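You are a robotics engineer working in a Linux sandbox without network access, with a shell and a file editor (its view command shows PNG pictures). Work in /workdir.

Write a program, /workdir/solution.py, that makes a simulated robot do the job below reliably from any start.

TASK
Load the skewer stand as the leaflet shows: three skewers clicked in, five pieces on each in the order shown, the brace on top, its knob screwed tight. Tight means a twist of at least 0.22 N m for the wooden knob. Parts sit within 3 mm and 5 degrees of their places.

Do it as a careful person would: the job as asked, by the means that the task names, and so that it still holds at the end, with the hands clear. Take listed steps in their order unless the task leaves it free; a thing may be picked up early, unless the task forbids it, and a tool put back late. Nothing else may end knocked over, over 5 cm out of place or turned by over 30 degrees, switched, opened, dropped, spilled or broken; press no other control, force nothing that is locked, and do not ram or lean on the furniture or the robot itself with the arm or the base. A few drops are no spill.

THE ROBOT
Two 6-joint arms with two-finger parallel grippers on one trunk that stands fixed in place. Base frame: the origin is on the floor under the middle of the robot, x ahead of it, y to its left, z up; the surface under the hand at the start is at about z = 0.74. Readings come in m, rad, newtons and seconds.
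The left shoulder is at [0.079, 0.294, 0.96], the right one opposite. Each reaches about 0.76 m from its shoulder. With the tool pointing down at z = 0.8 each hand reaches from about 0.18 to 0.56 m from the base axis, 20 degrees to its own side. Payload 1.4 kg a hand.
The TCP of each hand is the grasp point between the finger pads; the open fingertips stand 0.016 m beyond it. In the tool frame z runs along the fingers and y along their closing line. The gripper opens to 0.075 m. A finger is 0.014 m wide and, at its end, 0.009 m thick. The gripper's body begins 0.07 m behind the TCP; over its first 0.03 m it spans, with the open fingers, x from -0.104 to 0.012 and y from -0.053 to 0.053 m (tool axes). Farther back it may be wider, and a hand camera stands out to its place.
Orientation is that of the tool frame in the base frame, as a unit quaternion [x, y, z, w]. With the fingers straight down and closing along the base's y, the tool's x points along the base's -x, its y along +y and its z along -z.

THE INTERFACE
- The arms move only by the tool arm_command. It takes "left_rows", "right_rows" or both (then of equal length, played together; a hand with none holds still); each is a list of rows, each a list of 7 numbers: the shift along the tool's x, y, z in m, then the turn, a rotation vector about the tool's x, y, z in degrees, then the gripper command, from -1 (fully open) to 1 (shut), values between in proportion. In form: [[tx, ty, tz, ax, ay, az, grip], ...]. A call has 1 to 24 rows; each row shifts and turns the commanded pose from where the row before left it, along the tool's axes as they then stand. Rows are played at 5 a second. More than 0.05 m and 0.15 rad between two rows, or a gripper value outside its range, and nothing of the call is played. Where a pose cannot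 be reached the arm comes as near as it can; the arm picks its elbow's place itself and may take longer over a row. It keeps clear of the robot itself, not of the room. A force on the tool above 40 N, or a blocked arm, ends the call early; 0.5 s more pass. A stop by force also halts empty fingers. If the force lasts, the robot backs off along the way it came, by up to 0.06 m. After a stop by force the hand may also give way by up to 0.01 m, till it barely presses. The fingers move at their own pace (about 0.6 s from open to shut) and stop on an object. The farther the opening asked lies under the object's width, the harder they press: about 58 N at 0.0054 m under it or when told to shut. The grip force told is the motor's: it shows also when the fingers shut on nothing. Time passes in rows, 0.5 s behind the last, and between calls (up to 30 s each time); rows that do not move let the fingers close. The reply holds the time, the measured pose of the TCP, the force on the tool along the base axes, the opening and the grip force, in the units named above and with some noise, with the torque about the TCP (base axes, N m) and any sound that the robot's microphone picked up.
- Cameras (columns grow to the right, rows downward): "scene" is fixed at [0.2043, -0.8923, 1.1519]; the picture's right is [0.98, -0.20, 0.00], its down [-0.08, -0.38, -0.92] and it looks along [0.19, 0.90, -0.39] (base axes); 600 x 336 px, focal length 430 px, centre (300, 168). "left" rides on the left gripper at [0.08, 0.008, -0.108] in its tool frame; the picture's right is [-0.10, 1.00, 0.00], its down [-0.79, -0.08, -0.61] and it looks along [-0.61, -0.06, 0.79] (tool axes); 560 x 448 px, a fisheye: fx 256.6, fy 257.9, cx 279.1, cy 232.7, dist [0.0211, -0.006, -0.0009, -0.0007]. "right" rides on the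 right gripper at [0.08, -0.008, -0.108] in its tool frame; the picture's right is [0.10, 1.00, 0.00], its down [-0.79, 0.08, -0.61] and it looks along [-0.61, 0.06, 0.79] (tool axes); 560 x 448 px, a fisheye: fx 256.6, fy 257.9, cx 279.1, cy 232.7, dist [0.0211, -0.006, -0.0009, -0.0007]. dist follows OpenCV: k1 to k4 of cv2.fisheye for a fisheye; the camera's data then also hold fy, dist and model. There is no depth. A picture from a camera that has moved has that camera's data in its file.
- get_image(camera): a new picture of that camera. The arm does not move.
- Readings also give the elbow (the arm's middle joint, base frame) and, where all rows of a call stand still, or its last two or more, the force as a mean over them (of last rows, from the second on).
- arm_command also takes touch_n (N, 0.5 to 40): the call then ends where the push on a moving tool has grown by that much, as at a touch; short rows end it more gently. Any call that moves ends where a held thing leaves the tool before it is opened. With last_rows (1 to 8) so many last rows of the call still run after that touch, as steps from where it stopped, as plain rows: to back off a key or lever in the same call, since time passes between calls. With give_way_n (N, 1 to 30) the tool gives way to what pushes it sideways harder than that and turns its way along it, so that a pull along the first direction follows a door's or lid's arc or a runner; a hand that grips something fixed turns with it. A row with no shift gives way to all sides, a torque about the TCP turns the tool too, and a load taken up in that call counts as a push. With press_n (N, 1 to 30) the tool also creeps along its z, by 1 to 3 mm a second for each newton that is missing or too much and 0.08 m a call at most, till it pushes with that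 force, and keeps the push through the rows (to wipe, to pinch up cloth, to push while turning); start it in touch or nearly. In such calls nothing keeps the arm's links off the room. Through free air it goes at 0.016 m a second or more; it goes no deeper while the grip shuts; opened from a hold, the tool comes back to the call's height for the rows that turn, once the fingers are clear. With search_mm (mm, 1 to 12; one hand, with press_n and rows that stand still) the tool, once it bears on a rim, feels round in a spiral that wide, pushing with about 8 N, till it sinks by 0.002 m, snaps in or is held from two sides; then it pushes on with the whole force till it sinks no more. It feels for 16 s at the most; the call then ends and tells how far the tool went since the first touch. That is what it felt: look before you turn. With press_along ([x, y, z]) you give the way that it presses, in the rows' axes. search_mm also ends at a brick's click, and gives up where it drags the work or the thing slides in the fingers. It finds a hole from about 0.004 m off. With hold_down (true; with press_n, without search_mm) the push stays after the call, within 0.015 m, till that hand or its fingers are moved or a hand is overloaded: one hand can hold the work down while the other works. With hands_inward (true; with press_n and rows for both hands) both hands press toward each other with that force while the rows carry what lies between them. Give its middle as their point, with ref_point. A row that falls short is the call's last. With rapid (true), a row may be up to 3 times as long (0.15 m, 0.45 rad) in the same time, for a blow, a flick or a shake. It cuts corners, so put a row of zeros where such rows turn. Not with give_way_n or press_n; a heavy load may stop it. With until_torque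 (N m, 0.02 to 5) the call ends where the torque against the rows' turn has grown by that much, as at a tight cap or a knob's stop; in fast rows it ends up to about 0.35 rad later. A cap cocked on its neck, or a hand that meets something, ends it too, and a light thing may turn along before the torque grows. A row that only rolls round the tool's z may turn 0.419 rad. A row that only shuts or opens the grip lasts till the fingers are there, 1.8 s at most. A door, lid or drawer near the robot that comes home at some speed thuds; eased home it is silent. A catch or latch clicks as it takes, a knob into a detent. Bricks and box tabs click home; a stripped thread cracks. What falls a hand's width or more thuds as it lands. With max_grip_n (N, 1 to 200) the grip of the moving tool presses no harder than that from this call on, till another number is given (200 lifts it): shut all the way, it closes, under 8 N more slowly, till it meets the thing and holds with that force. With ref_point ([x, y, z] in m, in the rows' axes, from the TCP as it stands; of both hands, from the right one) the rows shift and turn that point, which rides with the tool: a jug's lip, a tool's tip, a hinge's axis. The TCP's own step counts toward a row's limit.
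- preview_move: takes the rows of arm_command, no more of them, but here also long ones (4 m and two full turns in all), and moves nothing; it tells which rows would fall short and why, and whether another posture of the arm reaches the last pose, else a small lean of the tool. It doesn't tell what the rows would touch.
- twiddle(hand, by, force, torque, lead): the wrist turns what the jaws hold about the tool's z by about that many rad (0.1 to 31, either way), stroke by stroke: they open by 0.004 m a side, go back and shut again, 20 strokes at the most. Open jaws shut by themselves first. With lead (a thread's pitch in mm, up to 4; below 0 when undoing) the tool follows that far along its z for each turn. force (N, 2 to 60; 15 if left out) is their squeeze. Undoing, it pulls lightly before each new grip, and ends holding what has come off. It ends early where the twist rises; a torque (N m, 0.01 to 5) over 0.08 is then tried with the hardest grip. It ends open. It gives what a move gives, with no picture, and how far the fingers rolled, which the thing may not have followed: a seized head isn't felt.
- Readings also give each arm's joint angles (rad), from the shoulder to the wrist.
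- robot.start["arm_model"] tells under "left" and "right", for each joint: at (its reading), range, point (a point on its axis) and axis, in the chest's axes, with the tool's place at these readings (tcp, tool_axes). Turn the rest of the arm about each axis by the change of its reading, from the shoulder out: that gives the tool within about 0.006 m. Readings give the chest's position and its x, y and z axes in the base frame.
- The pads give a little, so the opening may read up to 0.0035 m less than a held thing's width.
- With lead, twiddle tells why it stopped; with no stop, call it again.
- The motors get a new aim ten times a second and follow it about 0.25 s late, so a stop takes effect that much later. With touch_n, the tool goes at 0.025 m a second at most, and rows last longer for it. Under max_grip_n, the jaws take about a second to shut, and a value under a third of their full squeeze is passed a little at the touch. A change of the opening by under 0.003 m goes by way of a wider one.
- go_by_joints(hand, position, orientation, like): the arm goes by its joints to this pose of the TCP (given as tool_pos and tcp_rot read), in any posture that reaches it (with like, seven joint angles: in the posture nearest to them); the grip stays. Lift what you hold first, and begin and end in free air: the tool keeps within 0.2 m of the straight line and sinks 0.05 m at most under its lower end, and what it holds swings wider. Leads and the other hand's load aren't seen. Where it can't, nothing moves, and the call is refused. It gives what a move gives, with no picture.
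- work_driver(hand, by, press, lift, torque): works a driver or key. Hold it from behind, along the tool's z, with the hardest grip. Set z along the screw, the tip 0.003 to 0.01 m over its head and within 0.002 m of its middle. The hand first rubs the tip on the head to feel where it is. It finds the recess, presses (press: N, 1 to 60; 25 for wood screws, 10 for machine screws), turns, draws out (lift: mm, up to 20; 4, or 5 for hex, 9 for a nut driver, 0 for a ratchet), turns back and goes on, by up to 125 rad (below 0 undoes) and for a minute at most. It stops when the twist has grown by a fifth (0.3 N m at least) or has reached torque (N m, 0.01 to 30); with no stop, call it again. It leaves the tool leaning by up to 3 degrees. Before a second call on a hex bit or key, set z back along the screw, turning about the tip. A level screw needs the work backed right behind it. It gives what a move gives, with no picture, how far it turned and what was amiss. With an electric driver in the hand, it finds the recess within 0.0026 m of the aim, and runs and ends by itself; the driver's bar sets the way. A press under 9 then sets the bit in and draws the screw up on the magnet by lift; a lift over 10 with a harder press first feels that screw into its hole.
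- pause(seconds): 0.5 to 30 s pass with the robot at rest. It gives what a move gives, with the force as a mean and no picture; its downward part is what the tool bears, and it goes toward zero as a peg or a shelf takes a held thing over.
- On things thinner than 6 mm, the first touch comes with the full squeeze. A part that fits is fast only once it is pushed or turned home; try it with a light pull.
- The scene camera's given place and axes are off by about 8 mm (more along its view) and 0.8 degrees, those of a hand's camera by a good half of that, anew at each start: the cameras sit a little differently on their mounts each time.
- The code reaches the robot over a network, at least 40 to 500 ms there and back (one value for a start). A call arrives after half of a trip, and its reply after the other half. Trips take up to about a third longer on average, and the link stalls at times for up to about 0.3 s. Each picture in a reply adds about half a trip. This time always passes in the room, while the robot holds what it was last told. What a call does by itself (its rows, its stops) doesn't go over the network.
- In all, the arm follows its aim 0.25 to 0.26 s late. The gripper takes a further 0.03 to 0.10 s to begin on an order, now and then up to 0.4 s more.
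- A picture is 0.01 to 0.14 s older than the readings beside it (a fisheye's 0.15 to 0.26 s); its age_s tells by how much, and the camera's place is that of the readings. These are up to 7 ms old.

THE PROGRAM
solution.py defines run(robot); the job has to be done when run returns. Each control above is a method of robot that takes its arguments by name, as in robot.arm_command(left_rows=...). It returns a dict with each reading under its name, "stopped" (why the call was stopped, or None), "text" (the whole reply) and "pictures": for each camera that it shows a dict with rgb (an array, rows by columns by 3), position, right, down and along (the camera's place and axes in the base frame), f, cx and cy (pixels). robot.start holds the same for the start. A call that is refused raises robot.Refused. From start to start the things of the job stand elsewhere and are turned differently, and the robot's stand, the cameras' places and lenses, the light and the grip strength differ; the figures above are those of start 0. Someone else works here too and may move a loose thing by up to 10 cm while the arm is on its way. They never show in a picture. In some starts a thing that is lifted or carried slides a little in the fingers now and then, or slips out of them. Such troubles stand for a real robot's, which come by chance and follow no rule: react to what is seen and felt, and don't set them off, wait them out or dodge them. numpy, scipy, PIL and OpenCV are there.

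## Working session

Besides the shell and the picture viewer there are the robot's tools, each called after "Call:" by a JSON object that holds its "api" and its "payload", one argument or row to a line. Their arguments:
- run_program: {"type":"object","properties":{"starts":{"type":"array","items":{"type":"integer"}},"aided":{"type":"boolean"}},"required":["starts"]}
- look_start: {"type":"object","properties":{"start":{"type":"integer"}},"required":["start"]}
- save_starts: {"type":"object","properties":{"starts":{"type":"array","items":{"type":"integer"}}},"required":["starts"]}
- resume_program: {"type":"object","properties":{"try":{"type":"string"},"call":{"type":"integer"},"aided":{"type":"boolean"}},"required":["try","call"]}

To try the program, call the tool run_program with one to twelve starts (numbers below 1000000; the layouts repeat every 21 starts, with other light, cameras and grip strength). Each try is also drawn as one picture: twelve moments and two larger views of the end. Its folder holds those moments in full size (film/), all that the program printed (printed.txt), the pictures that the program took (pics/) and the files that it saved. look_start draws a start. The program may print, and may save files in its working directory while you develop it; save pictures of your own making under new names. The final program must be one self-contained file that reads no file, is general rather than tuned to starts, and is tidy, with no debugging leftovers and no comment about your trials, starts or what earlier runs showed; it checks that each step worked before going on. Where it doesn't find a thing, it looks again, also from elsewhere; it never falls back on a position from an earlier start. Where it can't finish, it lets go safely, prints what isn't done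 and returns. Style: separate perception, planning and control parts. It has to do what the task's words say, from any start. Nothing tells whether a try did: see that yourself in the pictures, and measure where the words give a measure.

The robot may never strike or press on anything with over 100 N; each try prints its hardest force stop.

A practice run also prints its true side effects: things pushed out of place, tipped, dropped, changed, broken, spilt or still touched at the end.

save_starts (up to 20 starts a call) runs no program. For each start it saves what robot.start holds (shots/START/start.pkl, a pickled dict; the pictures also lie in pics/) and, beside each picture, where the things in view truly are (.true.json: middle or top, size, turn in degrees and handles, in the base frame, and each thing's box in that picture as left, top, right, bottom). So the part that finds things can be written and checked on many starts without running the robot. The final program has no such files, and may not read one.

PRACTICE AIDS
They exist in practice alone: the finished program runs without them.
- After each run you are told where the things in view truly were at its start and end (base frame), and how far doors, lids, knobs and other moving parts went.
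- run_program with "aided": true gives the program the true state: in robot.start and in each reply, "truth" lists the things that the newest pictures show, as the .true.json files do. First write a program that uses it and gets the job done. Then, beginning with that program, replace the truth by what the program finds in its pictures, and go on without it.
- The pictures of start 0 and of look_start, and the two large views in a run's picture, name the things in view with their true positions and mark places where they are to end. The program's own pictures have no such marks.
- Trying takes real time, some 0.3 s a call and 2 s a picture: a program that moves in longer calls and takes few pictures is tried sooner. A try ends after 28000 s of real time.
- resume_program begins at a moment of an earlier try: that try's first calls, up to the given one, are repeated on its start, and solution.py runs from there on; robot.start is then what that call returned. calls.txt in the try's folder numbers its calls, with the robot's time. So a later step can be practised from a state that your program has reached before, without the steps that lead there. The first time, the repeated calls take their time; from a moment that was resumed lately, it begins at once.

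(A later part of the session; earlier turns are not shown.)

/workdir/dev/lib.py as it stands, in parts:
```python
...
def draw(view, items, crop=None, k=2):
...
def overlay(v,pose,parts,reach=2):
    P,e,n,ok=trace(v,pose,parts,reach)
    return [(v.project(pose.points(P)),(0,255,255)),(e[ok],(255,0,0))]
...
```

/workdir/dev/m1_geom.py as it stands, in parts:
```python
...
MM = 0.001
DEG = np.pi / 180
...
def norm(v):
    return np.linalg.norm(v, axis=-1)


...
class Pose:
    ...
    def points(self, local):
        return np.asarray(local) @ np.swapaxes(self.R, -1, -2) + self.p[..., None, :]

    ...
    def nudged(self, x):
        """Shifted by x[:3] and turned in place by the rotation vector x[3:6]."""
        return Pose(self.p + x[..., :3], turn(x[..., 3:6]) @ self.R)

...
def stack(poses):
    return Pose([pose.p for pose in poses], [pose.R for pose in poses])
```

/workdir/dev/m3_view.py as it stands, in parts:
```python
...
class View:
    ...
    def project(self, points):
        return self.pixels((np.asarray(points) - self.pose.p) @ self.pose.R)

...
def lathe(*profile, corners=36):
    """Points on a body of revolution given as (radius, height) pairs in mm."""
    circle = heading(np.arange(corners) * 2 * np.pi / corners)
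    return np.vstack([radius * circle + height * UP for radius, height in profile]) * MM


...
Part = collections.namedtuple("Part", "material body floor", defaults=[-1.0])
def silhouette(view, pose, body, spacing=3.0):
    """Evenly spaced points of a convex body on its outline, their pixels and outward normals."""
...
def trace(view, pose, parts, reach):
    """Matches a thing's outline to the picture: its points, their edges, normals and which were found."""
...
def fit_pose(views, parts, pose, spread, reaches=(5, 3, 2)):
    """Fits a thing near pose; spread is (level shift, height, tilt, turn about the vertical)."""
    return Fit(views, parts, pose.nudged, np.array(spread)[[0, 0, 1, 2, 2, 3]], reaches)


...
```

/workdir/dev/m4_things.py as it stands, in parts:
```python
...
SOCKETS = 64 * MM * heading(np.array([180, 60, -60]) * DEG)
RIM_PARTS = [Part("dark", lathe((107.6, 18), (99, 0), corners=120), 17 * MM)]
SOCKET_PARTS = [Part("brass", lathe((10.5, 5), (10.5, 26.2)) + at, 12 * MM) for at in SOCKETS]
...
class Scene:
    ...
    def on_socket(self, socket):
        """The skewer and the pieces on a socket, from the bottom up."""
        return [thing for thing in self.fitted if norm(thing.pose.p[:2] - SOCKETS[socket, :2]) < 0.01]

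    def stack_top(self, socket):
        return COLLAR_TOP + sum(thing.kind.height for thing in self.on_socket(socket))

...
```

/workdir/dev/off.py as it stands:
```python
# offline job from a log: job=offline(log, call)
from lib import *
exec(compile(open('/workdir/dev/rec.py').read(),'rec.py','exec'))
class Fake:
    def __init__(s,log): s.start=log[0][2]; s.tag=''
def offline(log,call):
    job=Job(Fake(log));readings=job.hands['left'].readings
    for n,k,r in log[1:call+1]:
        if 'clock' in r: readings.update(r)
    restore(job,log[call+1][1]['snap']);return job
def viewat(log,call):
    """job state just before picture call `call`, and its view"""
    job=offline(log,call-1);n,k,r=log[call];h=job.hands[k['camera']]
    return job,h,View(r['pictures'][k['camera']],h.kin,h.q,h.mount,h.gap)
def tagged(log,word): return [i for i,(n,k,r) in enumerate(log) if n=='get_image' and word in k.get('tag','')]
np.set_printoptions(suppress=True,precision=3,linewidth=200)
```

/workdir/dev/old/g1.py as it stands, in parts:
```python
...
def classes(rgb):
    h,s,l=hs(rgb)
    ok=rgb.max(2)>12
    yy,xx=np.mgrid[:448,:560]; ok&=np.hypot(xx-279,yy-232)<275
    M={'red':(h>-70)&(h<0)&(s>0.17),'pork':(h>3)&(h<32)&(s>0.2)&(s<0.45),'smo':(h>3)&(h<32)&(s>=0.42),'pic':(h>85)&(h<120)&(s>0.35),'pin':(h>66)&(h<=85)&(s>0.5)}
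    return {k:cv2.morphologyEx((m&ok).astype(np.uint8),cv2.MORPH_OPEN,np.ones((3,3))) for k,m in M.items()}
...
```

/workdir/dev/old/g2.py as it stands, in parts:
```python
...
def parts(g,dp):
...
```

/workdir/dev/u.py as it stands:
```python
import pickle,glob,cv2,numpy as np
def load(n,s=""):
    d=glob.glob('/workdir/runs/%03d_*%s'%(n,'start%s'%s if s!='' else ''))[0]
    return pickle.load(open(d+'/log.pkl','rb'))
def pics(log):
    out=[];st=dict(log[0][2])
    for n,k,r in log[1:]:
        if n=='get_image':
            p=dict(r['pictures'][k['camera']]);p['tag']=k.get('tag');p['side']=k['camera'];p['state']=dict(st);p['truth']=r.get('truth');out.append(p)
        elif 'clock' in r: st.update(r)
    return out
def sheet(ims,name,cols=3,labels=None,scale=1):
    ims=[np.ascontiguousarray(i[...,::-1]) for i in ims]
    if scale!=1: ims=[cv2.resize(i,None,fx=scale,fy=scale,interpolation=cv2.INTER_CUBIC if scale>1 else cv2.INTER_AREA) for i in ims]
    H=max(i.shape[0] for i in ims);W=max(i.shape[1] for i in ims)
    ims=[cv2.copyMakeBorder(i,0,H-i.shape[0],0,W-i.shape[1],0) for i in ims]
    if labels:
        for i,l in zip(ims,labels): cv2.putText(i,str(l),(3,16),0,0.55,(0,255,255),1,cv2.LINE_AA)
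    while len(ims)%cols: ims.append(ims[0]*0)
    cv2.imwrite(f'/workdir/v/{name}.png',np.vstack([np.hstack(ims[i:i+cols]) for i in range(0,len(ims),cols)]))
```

View /workdir/v/a.png

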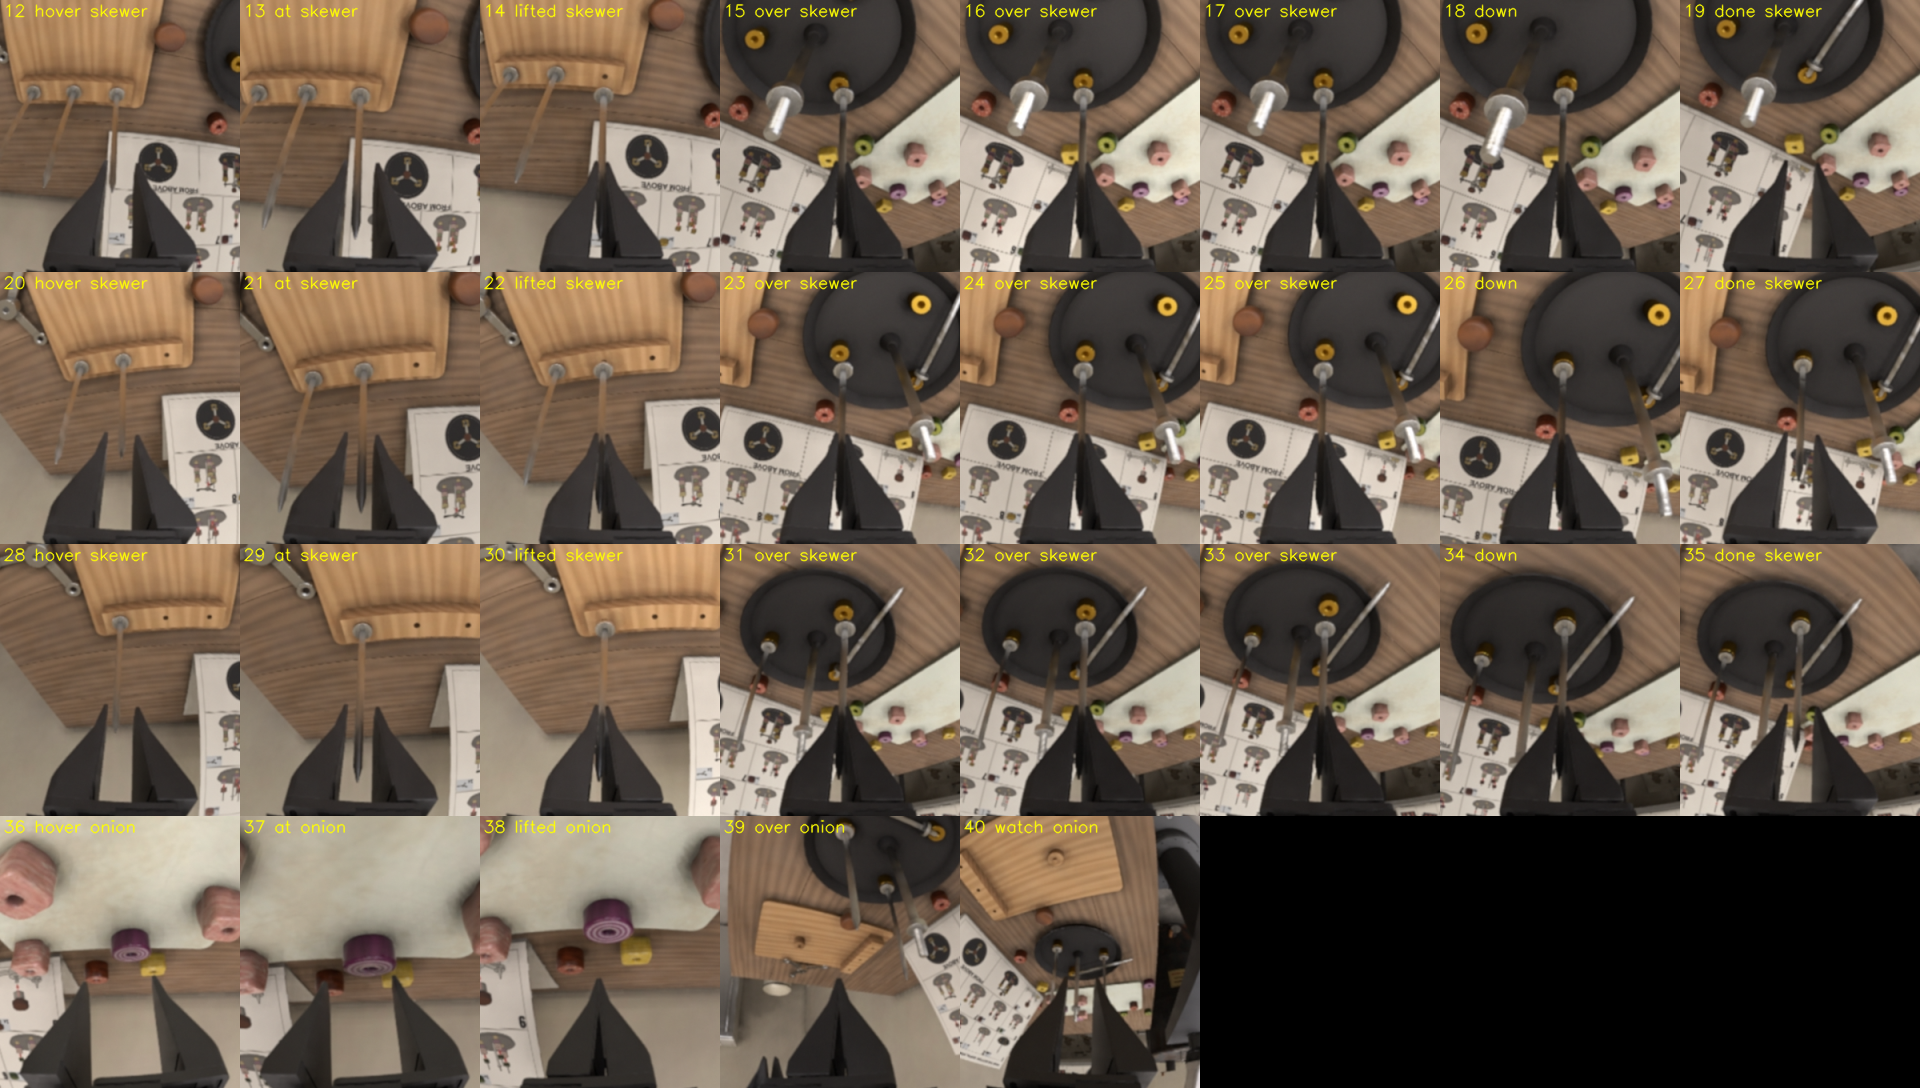

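```bash
cd /workdir/dev; cat > t16.py <<'EOF'
from off import *
import sys
log=load(int(sys.argv[1]),int(sys.argv[2]));a,b=int(sys.argv[3]),int(sys.argv[4])
for i,(n,k,r) in enumerate(log):
    if a<=i<=b and n!='get_image' and 'text' in r:
        extra=[l[:200] for l in r['text'].split('\n') if not l.startswith(('left_','right_','chest','left j','right j','clock'))]
        if 'follow' in k:
            s,q0,l0,d,g,q1,l1=k['follow'];print(i,s[0],k['tag'][:12].ljust(12),len(g),'q',q1.round(2),'want',((g[-1]-q0)*1e3).round().astype(int),'err',((q1-g[-1])*1e3).round().astype(int),'lead',(l1*1e3).round().astype(int),r[s+'_contact_force'],*extra)
        else: print(i,n,{x:y for x,y in k.items() if x not in('snap','left_rows','right_rows')},*extra)
EOF
python t16.py 12 7 25 93;  grep -E "^hover|err" ../runs/012_start0/printed.txt | cut -c1-120
```

```text
25 l              6 q [ 0.38  0.02  1.73  1.12  1.2  -0.83] want [-345 -528  639    7 -356 -787] err [  3   6  16 -28   6  12] lead [ -7 -14   9  34 -10  -7] [1.5, -1.3, 1.0]
26 r              8 q [-0.04  0.66  1.16  1.1   1.55 -0.08] want [ 427  624 -604 -244  -11  120] err [  7 -17  28  -2  -8   5] lead [ -1  11 -11  -5   2   2] [-0.2, 0.5, 0.1]
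28 r hover skewer 5 q [-0.05  0.77  1.15  0.99  1.56 -0.09] want [  -6  106    8 -124    6   -9] err [  3  11 -20   9  -1  -1] lead [-7  8 10 -9  7 -4] [-1.7, 0.4, 0.0]
30 arm_command {'max_grip_n': 200, 'tag': 'at skewer'}
31 r at skewer    4 q [-0.05  0.78  1.02  1.1   1.56 -0.1 ] want [   0   -6 -108  114    0    0] err [  0  15 -24   3   2  -5] lead [ -7 -24  -9   5   5   1] [-1.7, 0.4, -1.1]
33 r lifted skewe 10 q [ 0.53  0.71  1.16  1.05  1.56 -0.05] want [566 -71 117 -39  11  44] err [ 10  -2  26 -11  -8   1] lead [ 2 -9  9 -4 14  5] [-0.1, -0.2, -0.4]
35 r watch skewer 1 q [ 0.53  0.71  1.16  1.04  1.58 -0.06] want [  0   0   0 -17  17  -5] err [ 0  0  0  4 -3 -2] lead [  2  -9   9 -10  17  -4] [0.4, 1.0, 0.3]
37 r watch skewer 1 q [ 0.52  0.71  1.16  1.04  1.58 -0.06] want [ 0  0  0 -3  3 -1] err [-2  0 -2  3 -3  1] lead [  4  -9  11 -14  21  -6] [-0.1, -0.3, -0.8]
39 r watch skewer 1 q [ 0.53  0.71  1.16  1.03  1.58 -0.06] want [ 0  0  0 -4  4 -1] err [ 2  0  0 -1  5 -3] lead [  2  -9  11 -12  15  -4] [2.0, 1.4, -0.1]
40 r down         5 q [ 0.53  0.7   1.24  0.94  1.59 -0.07] want [   0   24  133 -157    0    0] err [  0 -35 -48  65   3  -3] lead [ 2 45 10 -7 12 -1] [-1.1, 0.3, 13.1]
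42 arm_command {'tag': 'down'}
43 r down         4 q [ 0.53  0.62  1.25  0.98  1.59 -0.07] want [  2 -78 -21  99   1   1] err [ -2 -18  -4 -12  -3  -1] lead [ 6 -9 -6  8 14  7] [-1.0, -0.4, -0.2]
45 r done skewer  13 q [-0.16  0.7   1.08  1.13  1.6   0.06] want [-682   83 -172  146   18  129] err [-7 -3  1  2 -2  0] lead [-1 -8  9 -7 16  5] [1.1, 0.0, 0.8]
47 r hover skewer 5 q [-0.16  0.78  1.14  0.99  1.6   0.05] want [  -1   79   57 -137    0   -8] err [ 1 -4  3 -1 -2 -2] lead [-6 12  8 -6 18 -3] [0.0, 0.5, 0.9]
49 arm_command {'max_grip_n': 200, 'tag': 'at skewer'}
50 r at skewer    4 q [-0.16  0.78  1.04  1.09  1.6   0.05] want [   0   -6 -109  115    0    0] err [  0  11  14 -13   0   0] lead [ -6 -20 -11   8  18  -3] [-0.6, 0.3, -2.0]
52 r lifted skewe 9 q [ 0.3   0.5   1.47  0.94  1.57 -0.02] want [ 456 -274  413 -150  -23  -71] err [  3 -12  10  -4 -13  -3] lead [ 3 -8  7 -4  8  7] [2.6, -0.2, 0.8]
54 r watch skewer 1 q [ 0.3   0.5   1.47  0.94  1.59 -0.03] want [ 0  0  0 -5 18 -6] err [ 0  0  0  7  3 -2] lead [  3  -8   7 -13   4  -3] [0.3, 0.4, 0.3]
56 r watch skewer 1 q [ 0.3   0.5   1.47  0.93  1.58 -0.03] want [ 0  0  0 -6 -3  1] err [ 0  0  0 -1 -3  0] lead [  3  -8   7 -12  -4   5] [-0.2, -0.2, -0.1]
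58 r down         5 q [ 0.3   0.53  1.58  0.78  1.58 -0.03] want [   0   46  137 -183    0    0] err [  0 -16 -22  34  -3   0] lead [ 3 11 11 -7 -1  5] [-0.3, -0.2, 8.0] heard: snap
60 arm_command {'tag': 'down'}
61 r down         4 q [ 0.3   0.46  1.57  0.87  1.58 -0.03] want [  1 -85 -26 112   0   1] err [ -1   8   0 -10  -2  -1] lead [  3 -14 -10   9   1   5] [-0.1, -0.5, 0.0]
63 r done skewer  12 q [-0.27  0.59  1.3   0.9   1.56 -0.05] want [-565  125 -269   31   -7  -17] err [-1  1 -5  2 -9  0] lead [-4 10 -7 -8  3  5] [-0.9, 1.0, 0.0]
65 r hover skewer 5 q [-0.27  0.69  1.3   0.79  1.57 -0.05] want [  -2  109    6 -114    9    2] err [-1 -6 -2  6 -5 -2] lead [ -3  14  -7 -10  11   7] [-2.2, 0.5, -0.8]
67 arm_command {'max_grip_n': 200, 'tag': 'at skewer'}
68 r at skewer    4 q [-0.27  0.7   1.21  0.9   1.57 -0.05] want [  0 -15 -95 110   0   0] err [ 0 17  2  3  0  0] lead [ -3 -27 -11   4  11   7] [-0.2, 0.1, -0.5]
70 r lifted skewe 12 q [ 0.51  0.14  1.97  0.68  1.55 -0.06] want [ 783 -548  753 -222   -6  -13] err [  2  -9  11   2 -12  -3] lead [ 4 -7  8 -7 18  8] [1.0, 0.2, 0.2]
72 r watch skewer 1 q [ 0.51  0.14  1.97  0.67  1.56 -0.07] want [  0   0   0 -16  10  -5] err [ 0  0  0 13 -3 -2] lead [  4  -7   8 -21  21  -3] [-0.6, 0.5, 0.1]
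74 r watch skewer 1 q [ 0.51  0.14  1.97  0.66  1.57 -0.07] want [  0   0   0 -14   0   0] err [ 0  0  0 -2  9  0] lead [  4  -7   8 -19  12  -3] [0.7, 0.2, 0.0]
76 r watch skewer 1 q [ 0.51  0.14  1.97  0.67  1.55 -0.06] want [ 0  0  0  2 -5  2] err [  0   0   0   7 -11   3] lead [ 4 -7  8  0  5  3] [0.0, -0.4, -0.6]
77 r down         5 q [ 0.52  0.19  2.06  0.52  1.56 -0.06] want [   0   71  129 -199    0    0] err [  2 -19 -36  47   6   0] lead [ 2 11 10 -7 -1  3] [-1.9, -0.7, 12.1] heard: snap
79 arm_command {'tag': 'down'}
80 r down         4 q [ 0.51  0.1   2.07  0.61  1.54 -0.07] want [  -3 -117  -20  137   -1   -2] err [  0  14  -5 -13  -6   1] lead [ -4 -11  -5   8   0  -7] [0.3, -0.1, -1.2]
82 r done skewer  12 q [-0.4   0.13  1.6   1.52  1.1  -1.64] want [ -953    71  -527   980  -458 -1684] err [ 47 -40  65 -67  13 111] lead [ -5  10 -10   7  -8  -6] [-1.3, 1.5, -1.2] right hand out of reach, approached as far as the arm can: row 11 (row 11: joint 4 at its end (1 is at the shoulder); short by 0.007 m and 0.017 rad)
83 l done skewer  13 q [0.35 0.67 1.75 0.11 1.85 0.35] want [  -32   636    49 -1022   656  1189] err [  4  13 -37   6  -3  -2] lead [-7  8 47 -9  9  7] [-0.3, 0.5, 0.9]
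85 l hover onion  5 q [0.31 0.83 1.6  0.07 1.82 0.3 ] want [ -47  163 -111  -41  -37  -46] err [  7  -4 -43   5   5   0] lead [-10  12 -10 -10 -10  -5] [-1.1, 0.1, -0.5]
87 arm_command {'max_grip_n': 15, 'tag': 'at onion'}
88 l at onion     4 q [0.3  0.78 1.55 0.17 1.81 0.3 ] want [  0 -62 -24  85   0   0] err [ 0 10 -5 18  0 -2] lead [-10 -12  -5   5 -10  -3] [-0.8, -1.2, -1.3]
90 l lifted onion 14 q [ 0.95  0.69  1.05  0.85  1.49 -0.09] want [ 632  -88 -507  687 -325 -399] err [11 -8  7 -7  6  3] lead [  3  14 -13  10   2  -7] [-1.1, 1.9, -1.1]
hover skewer right x [-1.49 -0.77  0.4 ] [ 0.   -0.06  0.18] agree 0.81
None err [0.09 0.8  2.94]
hover skewer right x [-3.35 -1.72  0.51] [-0.01 -0.06 -0.39] agree 0.78
None err [-0.01 -0.24  1.95]
hover skewer right x [-2.06 -2.14  0.46] [-0.02 -0.04  0.05] agree 0.80
None err [-0.7  -1.66  0.2 ]
hover onion right x [-1.86 -2.03  6.92] [ 0.26 -0.06 -2.71] agree 0.74
None err [-0.83 -1.51  3.07]
hover onion left x [-1.19  4.62  2.06] [ 0.14 -0.13 -0.9 ] agree 0.76
None err [ 0.42  1.35 -2.09]
hover onion left x [-2.59  5.44  5.26] [-0.45 -0.2  -0.7 ] agree 0.64
None err [ 0.09 -0.88  0.12]
hover pork left x [-0.4   4.56  1.1 ] [-0.01 -0.13 -3.01] agree 0.83
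None err [0.5  2.31 1.51]
hover pork left x [-0.15  2.98  1.83] [-0.04  0.03 -0.78] agree 0.82
None err [-0.88  0.66 -0.98]
hover pork right x [-0.38 -0.56  2.03] [ 0.06 -0.22 -0.25] agree 0.82
None err [2.52 0.75 2.93]
hover pickle left x [-3.44  2.14  4.68] [-0.12 -0.11 -0.83] agree 0.62
None err [-0.68  0.29  0.94]
hover pickle left x [-2.63  4.56  2.81] [-0.07 -0.2  -1.55] agree 0.81
None err [0.16 0.37 4.43]
hover pickle right x [1.92 2.2  5.49] [0.16 0.05 0.04] agree 0.61
None err [2.52 2.27 3.45]
hover sausage right x [-1.55  0.77  3.91] [-0.03  0.24  6.37] agree 0.58
None err [2.33 0.11 0.88]
hover sausage left x [-3.02  3.39  2.9 ] [ 0.01 -0.05 -1.94] agree 0.67
None err [ 2.54 -0.1   2.71]
hover sausage right x [-1.88  1.33  3.89] [ 0.08 -0.09  0.68] agree 0.68
None err [ 0.23 -0.15 -0.08]
hover pineapple left x [-0.13  4.27 -0.05] [ 0.01  0.1  -0.27] agree 0.91
None err [-0.9   1.31  2.78]
```

```bash
cd /workdir/dev; cat > t17.py <<'EOF'
from off import *
for run,s in ((12,0),(12,7)):
    log=load(run,s);J=[0,1,3,4,5,6];last={}
    for i,(n,k,r) in enumerate(log):
        if 'clock' not in r or i==0: continue
        for sd in ('left','right'):
            q=np.array(r[sd+'_joint angles'])[J]
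            mine=sd+'_rows' in k
            if sd in last and (not mine or 'follow' not in k):
                j,q0,g,t0=last.pop(sd)
                if len(g)>3: print(run,s,j,sd[0],'rows',len(g),'laststeps',(np.diff(g[-3:],axis=0)*1e3).round().astype(int).tolist(),'err',((q0-g[-1])*1e3).round().astype(int),'creep',((q-q0)*1e3).round().astype(int),'dt %.1f'%(r['clock']-t0),'jaws' if mine else '')
            if mine and 'follow' in k and not r['stopped']: last[sd]=(i,q,k['follow'][4],r['clock'])
            elif mine: last.pop(sd,None)
EOF
python t17.py | awk '!/jaws/ || NR%4==0'
```

```text
12 0 1 l rows 4 laststeps [[-49, -106, 67, 43, -3, -112], [-15, -33, 21, 13, -1, -34]] err [ 4  6 -2  0  5  3] creep [-1  0  0  0  0  0] dt 3.2 
12 0 13 r rows 9 laststeps [[-84, 29, -71, 62, 9, 27], [-25, 9, -21, 19, 3, 8]] err [ 2 -2 11 -7 -4 -9] creep [-2  0  0  0  0  0] dt 2.9 
12 0 25 l rows 14 laststeps [[82, 65, -72, 78, 37, 4], [24, 19, -22, 23, 11, 1]] err [-1  7 -3  4 -1  3] creep [ 0  0 -1  0  0  0] dt 2.4 
12 0 28 r rows 5 laststeps [[-2, 21, 24, -42, -2, -1], [0, 7, 7, -13, 0, 0]] err [ 3 -7 -1  3  4  4] creep [ 0  4  0  0  0 -1] dt 1.8 jaws
12 0 64 r rows 5 laststeps [[-1, 19, 25, -43, 0, -2], [0, 6, 7, -13, 0, 0]] err [-4  0 -1  2  0 -5] creep [ 0  0  5 -7 -3  0] dt 1.9 jaws
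12 0 100 r rows 8 laststeps [[0, -5, -48, 54, 0, 0], [0, -1, -15, 16, 0, 0]] err [-3 -3  0  0  0  0] creep [ -468  -232    89   226  -314 -1549] dt 4.5 jaws
12 0 103 r rows 24 laststeps [[-44, -12, 9, 14, -39, -153], [-13, -4, 3, 4, -12, -46]] err [105  27 -11 -42  93 363] creep [-2  0  0  0  0  0] dt 3.8 
12 0 124 l rows 5 laststeps [[19, 51, 15, -73, -2, 15], [6, 16, 4, -22, 0, 5]] err [ 1 -1  1 -1 -4  3] creep [ 5  4  3 -6  0  5] dt 2.6 jaws
12 0 160 l rows 5 laststeps [[3, 68, -18, -50, -3, 0], [1, 20, -6, -14, -1, 0]] err [ 1  2  1  0  6 -3] creep [ 0  0  0 -2 -7  0] dt 2.8 jaws
12 0 179 l rows 13 laststeps [[137, 1, 87, -137, 3, 47], [40, 0, 26, -40, 1, 14]] err [ -3   7 -10  10  -3  -2] creep [0 0 2 0 0 0] dt 4.9 
12 0 197 r rows 8 laststeps [[0, 27, 30, -57, 0, 0], [0, 9, 9, -17, 0, 0]] err [  0 -17  11  -5  -1   0] creep [2 3 0 0 0 0] dt 1.8 jaws
12 0 202 r rows 8 laststeps [[-123, -48, 6, 93, 30, -86], [-38, -15, 2, 29, 9, -26]] err [ 56  17   1 -45 -19  40] creep [-2  0  2  0  0  2] dt 3.6 
12 0 223 l rows 5 laststeps [[0, 37, -14, -28, -6, -5], [0, 11, -5, -8, -2, -1]] err [  0 -11  -3  12   5  11] creep [ 0  3 -4 -2  0 -5] dt 2.8 jaws
12 0 239 l rows 15 laststeps [[66, 59, -88, 41, 14, -36], [20, 18, -26, 12, 4, -11]] err [  9 -10   9 -10   8  26] creep [ 2  0 -1  0  0  0] dt 5.5 
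12 0 256 r rows 8 laststeps [[0, 24, 32, -55, 0, 0], [0, 7, 9, -17, 0, 0]] err [ 0 -5  2  2 -2  5] creep [ 0  0  2 -2 -2  0] dt 1.8 jaws
12 0 279 r rows 13 laststeps [[-130, -57, 61, 23, -46, -224], [-38, -17, 18, 7, -14, -66]] err [164  61 -58 -42  65 290] creep [0 0 0 0 0 2] dt 3.6 
12 0 282 l rows 5 laststeps [[-1, 38, -8, -31, -2, -8], [0, 12, -3, -9, -1, -2]] err [-1 -6 -3 -2  7 17] creep [-2  6 -9  0 -3 -9] dt 2.8 jaws
12 0 302 l rows 17 laststeps [[82, 65, -72, 78, 37, 4], [24, 19, -22, 23, 11, 1]] err [-1 19 -3 -3  6 -4] creep [0 0 0 0 0 2] dt 5.2 
12 0 320 r rows 7 laststeps [[0, 19, 32, -50, 0, 0], [0, 6, 9, -15, 0, 0]] err [ 0 -9 -2  4 -2  0] creep [0 0 0 0 0 0] dt 1.8 jaws
12 0 325 r rows 13 laststeps [[-180, -60, 59, 66, -41, -219], [-58, -19, 19, 21, -13, -70]] err [ 88  20 -21 -45  23 114] creep [-2 -1  1  2  0  0] dt 3.9 
12 7 1 l rows 4 laststeps [[-100, -55, 91, -37, 3, -161], [-30, -17, 28, -11, 1, -49]] err [-1 -3 -1  3  3  4] creep [0 0 0 2 0 0] dt 1.8 
12 7 13 r rows 9 laststeps [[-84, 30, -72, 64, 9, 27], [-25, 9, -22, 19, 3, 8]] err [  5   0   9 -11  -2   9] creep [ 0  0 -2  0  0  0] dt 2.4 
12 7 25 l rows 6 laststeps [[-73, -112, 136, 2, -76, -168], [-22, -34, 41, 0, -23, -50]] err [  3   6  16 -28   6  12] creep [0 0 2 0 0 0] dt 2.7 
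12 7 47 r rows 5 laststeps [[0, 23, 11, -34, 0, -2], [0, 7, 3, -10, 0, -1]] err [ 1 -4  3 -1 -2 -2] creep [0 2 0 0 0 0] dt 1.3 jaws
12 7 82 r rows 12 laststeps [[-91, 56, -93, 114, -27, -203], [-27, 17, -28, 34, -8, -61]] err [ 47 -40  65 -67  13 111] creep [ 0  2 -5  2  0  0] dt 3.5 
```

```bash
cd /workdir/dev; cat t7.py; python - <<'EOF'
from u import *
P=pics(load(12,0));I=[i for i,p in enumerate(P) if p['tag'].startswith(('over','watch')) and 'skewer' not in p['tag']]
J=[];seen=0
for a,b in zip(I[::2],I[1::2]):
    if b+1 not in I: J+=[a,b]
print(J)
sheet([P[i]['rgb'][0:340,130:430] for i in J[:24]],'a',8,['%d %s'%(i,P[i]['tag']) for i in J[:24]],0.8)
EOF
```

```text
from lib import *
def fitdims(V,mk,g0,sp,reaches=(3,2,2)):
    """mk(g)->(pose,parts): generic shape fit by finite differences of silhouettes"""
    g=np.array(g0,float)
    for reach in reaches:
        pose,parts=mk(g);E=[]
        for v in V:
            for pi,part in enumerate(parts):
                P,uv,n=silhouette(v,pose,part.body);P2,e,n2,ok=trace(v,pose,parts,reach) if pi==0 else (P2,e,n2,ok)
            E.append((v,v.project(pose.points(P2))[ok],e[ok],n2[ok]))
        def res(g2):
            pose2,parts2=mk(g2);r=[]
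            for v,uv,e,n in E:
                if not len(uv): continue
                S=[silhouette(v,pose2,p.body,1.0) for p in parts2];U=np.vstack([s[1] for s in S]);N=np.vstack([s[2] for s in S])
                j=(norm(uv[:,None]-U[None])+3*norm(n[:,None]-N[None])).argmin(1);r.append(((U[j]-e)*N[j]).sum(1))
            return np.concatenate(r)
        y,_=descend(lambda y:(lambda r0:r0)(res(g0+np.round(y,9)*sp)),(g-g0)/sp,reach,sum(len(e[1]) for e in E)) if 0 else (None,None)
        for soft in (reach,reach/3):
            r=res(g);J=np.stack([(res(g+d)-res(g-d))/2 for d in np.diag(np.minimum(sp,0.3))],1)/np.minimum(sp,0.3)
            w=1/(1+(r/soft)**2)/0.36;g=g-np.linalg.solve(J.T@(J*w[:,None])+np.diag(1/np.square(sp)),J.T@(w*r)+(g-g0)/np.square(sp))
    return g,np.median(abs(r)),len(r)
if __name__=='__main__':
  R={}
  for s in (0,2,7):
    log=load(7,s);K,M,(stand,boards,things),V=calibrated(log);print(s,len(things));R[s]=(stand,boards,things,V)
    for nm,b in boards.items():
        print(nm,fitdims(V,lambda g:(b@Pose([g[0]*MM,g[1]*MM,0],about(2,g[2]*DEG/3)),[Part(nm,slab(g[3],g[4],g[6],(0,0),(0,g[5])),g[5]*MM-MM)]),np.array([0,0,0,*BOARD_SIZES[nm],10,12.]),np.array([3,3,3,3,3,1,4.])))
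    b=boards['wood']
    for y in (-55,0,55):
        f=fit_pose(V[1:7],[Part('steel',lathe((9.5,31),(9.5,34.5)))],b@Pose([0.112,y*MM,0]),(0.005,0.003,1e-5,1e-5),(8,4,2));print(' collar',(b.inverse()@f.pose).p*1000,f.agreement)
    print('stand',fitdims(V,lambda g:(stand,[Part('dark',lathe((g[0],g[1]),(99,0),corners=120),g[1]*MM-MM)]+[Part('brass',lathe((g[2],5),(g[2],g[3]))+at*g[4]/64,0.012) for at in SOCKETS]),np.array([107.3,18,10.6,25,64]),np.ones(5)*2))
    print('stud',fitdims([V[i] for i in (2,3,4,10,11)],lambda g:(stand.shifted([g[0]*MM,g[1]*MM,0]),[Part(None,lathe((g[2],g[3]),(g[2],g[4]))),Part(None,lathe((g[5],g[4]),(g[5],g[6])))]),np.array([0,0,10,152,156,4,182]),np.ones(7)*2))
[43, 44, 52, 53, 61, 62, 70, 71, 81, 82, 92, 93, 101, 102, 110, 111, 121, 122, 130, 131, 141, 142, 152, 153, 159, 160]
```

View /workdir/v/a.png

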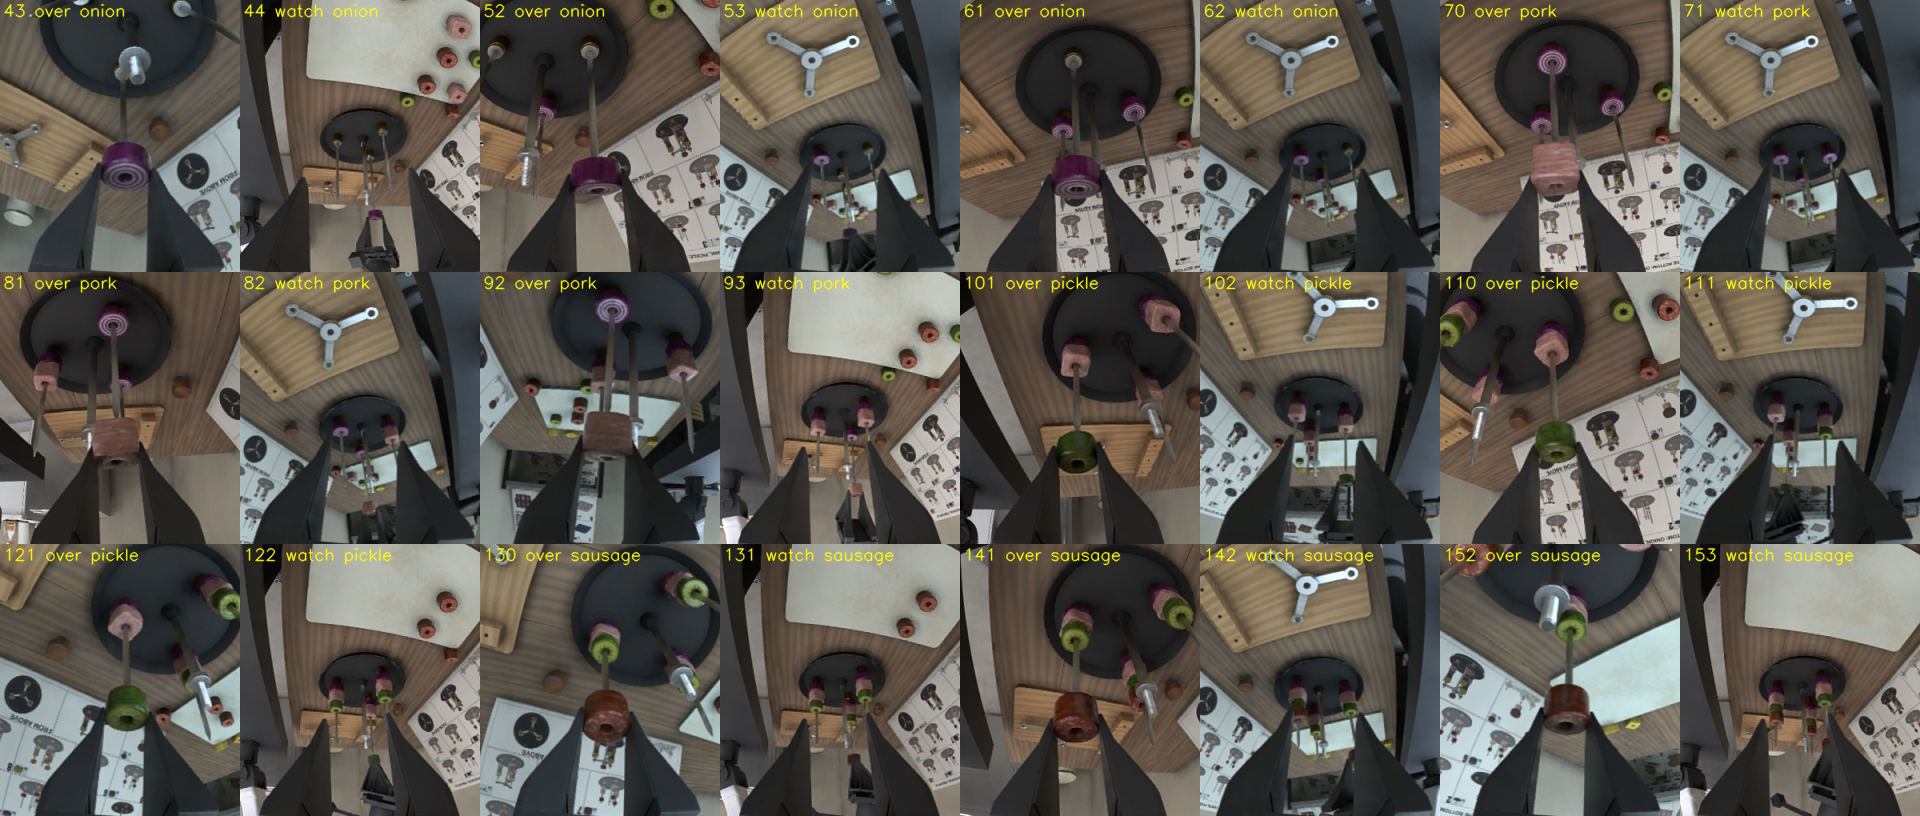

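```bash
cd /workdir/dev; cat > dims.py <<'EOF'
from off import *
def joint(items,mk,g0,sp,reaches=(3,2,2),verbose=True):
    """items: dicts(view,pose,spread(6),key); mk(g,item)->parts. per-item pose + shared dims."""
    g=np.array(g0,float);g0=g.copy();sp=np.array(sp,float)
    for it in items: it['x']=np.zeros(6)
    for reach in reaches:
        H=np.diag(1/sp**2);b=(g-g0)/sp**2;allr=[];blocks=[]
        for it in items:
            v=it['view'];s6=np.array(it['spread']);pose=it['pose'].nudged(it['x']*s6);parts=mk(g,it)
            P,e,n,ok=trace(v,pose,parts,reach);P,e,n=P[ok],e[ok],n[ok]
            if len(P)<10: continue
            uv=v.project(pose.points(P));r=((uv-e)*n).sum(1)
            def res(g2):
                S=[silhouette(v,pose,p.body,1.0) for p in mk(g2,it)];U=np.vstack([s[1] for s in S]);N=np.vstack([s[2] for s in S])
                j=(norm(uv[:,None]-U[None])+3*norm(n[:,None]-N[None])).argmin(1);return ((U[j]-e)*N[j]).sum(1)
            Jg=np.stack([np.clip((res(g+d)-res(g-d))/0.5,-4,4) for d in np.eye(len(g))*0.25],1)
            Jx=np.stack([(((v.project(it['pose'].nudged((it['x']+d)*s6).points(P))-e)*n).sum(1)-r)*1e3 for d in np.eye(6)*1e-3],1)
            w=1/(1+(r/(reach/3))**2)/0.36
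            A=Jx.T@(Jx*w[:,None])+np.eye(6);B=Jx.T@(Jg*w[:,None]);a=Jx.T@(w*r)+it['x']
            H=H+Jg.T@(Jg*w[:,None])-B.T@np.linalg.solve(A,B);b=b+Jg.T@(w*r)-B.T@np.linalg.solve(A,a);blocks.append((it,A,B,a));allr.append(r)
        d=-np.linalg.solve(H,b);g=g+d
        for it,A,B,a in blocks: it['x']=it['x']-np.linalg.solve(A,a+B@d)
        if verbose: print(g.round(2),'med %.2f'%np.median(abs(np.concatenate(allr))),len(np.concatenate(allr)),flush=True)
    print('sd',np.sqrt(np.diag(np.linalg.inv(H))).round(2))
    return g
EOF
cat > t18.py <<'EOF'
from dims import *
items=[]
for run,s in ((12,0),(11,0),(12,7)):
    log=load(run,s)
    for c in tagged(log,'done')+(tagged(log,'down')[::3] if run==11 else [])+tagged(log,'over skewer')[::2]:
        job,h,v=viewat(log,c);S=job.scene
        if run==11 and c<80 and 'down' in log[c][1]['tag']: continue
        f=fit_pose([v],RIM_PARTS+SOCKET_PARTS,S.stand,(4*MM,2*MM,0.3*DEG,1*DEG),(6,3,2))
        v.classes={k:v.classes[k] for k in v.classes}
        items.append(dict(view=v,pose=f.pose,spread=[3*MM]*3+[0.6*DEG]*3,tops=[S.stack_top(i) if S.on_socket(i) and not(s==7 and i==1) else None for i in range(3)],bare=[len(S.on_socket(i))<2 for i in range(3)]))
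print(len(items))
names='rim_r rim_z sock_r sock_top post_r sh_r sh_lo sh_top stud_r stud_top sk_r taper tip'.split()
def mk(g,it):
    P=[Part('dark',lathe((g[0],g[1]),(99,0),corners=120),g[1]*MM-MM)]
    P+=[Part('brass',lathe((g[2],5),(g[2],g[3]))+at,0.012) for at,t in zip(SOCKETS,it['tops']) if t is None]
    P+=[Part(None,lathe((g[4],20),(g[4],g[6])),0.03),Part(None,lathe((g[5],g[6]),(g[5],g[7]))),Part(None,lathe((g[8],g[7]),(g[8],g[9])))]
    P+=[Part(None,lathe((g[10],30),(g[10],g[11]),(0.4,g[12]),corners=16)+at,t+0.004) for at,t in zip(SOCKETS,it['tops']) if t is not None]
    return P
print(names)
g=joint(items,mk,[107.6,18,10.5,26.2,5,10,153,155,3.8,182,2.9,159,171],[1,1,1,1,1,1,1.5,1.5,1,0.5,1,3,3],(4,3,2,2,2))
ims=[]
for it in items[2::4][:8]:
    v=it['view'];ims.append(draw(v,overlay(v,it['pose'].nudged(it['x']*np.array(it['spread'])),mk(g,it)),k=2)[:,280:860])
sheet(ims,'a',4,scale=0.82)
EOF
time python t18.py
```

```text
44
['rim_r', 'rim_z', 'sock_r', 'sock_top', 'post_r', 'sh_r', 'sh_lo', 'sh_top', 'stud_r', 'stud_top', 'sk_r', 'taper', 'tip']
[107.79  16.69  10.7   24.68   4.96  10.09 152.87 153.67   3.65 180.41   2.95 159.92 171.49] med 0.43 11832
[107.8   16.64  10.77  24.55   4.94  10.1  152.9  153.54   3.63 180.18   2.95 161.68 173.03] med 0.32 11771
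[107.8   17.03  10.8   24.95   4.93  10.11 153.41 153.87   3.64 180.48   2.95 163.45 174.14] med 0.28 11693
[107.79  17.26  10.81  25.21   4.92  10.11 153.66 154.07   3.64 180.67   2.95 164.76 175.08] med 0.27 11753
[107.79  17.47  10.81  25.43   4.92  10.11 153.9  154.31   3.63 180.86   2.95 165.57 175.71] med 0.26 11770
sd [0.04 0.16 0.05 0.22 0.01 0.03 0.13 0.15 0.02 0.14 0.01 0.21 0.18]
real	2m48.308s
user	2m32.954s
sys	0m15.519s
```

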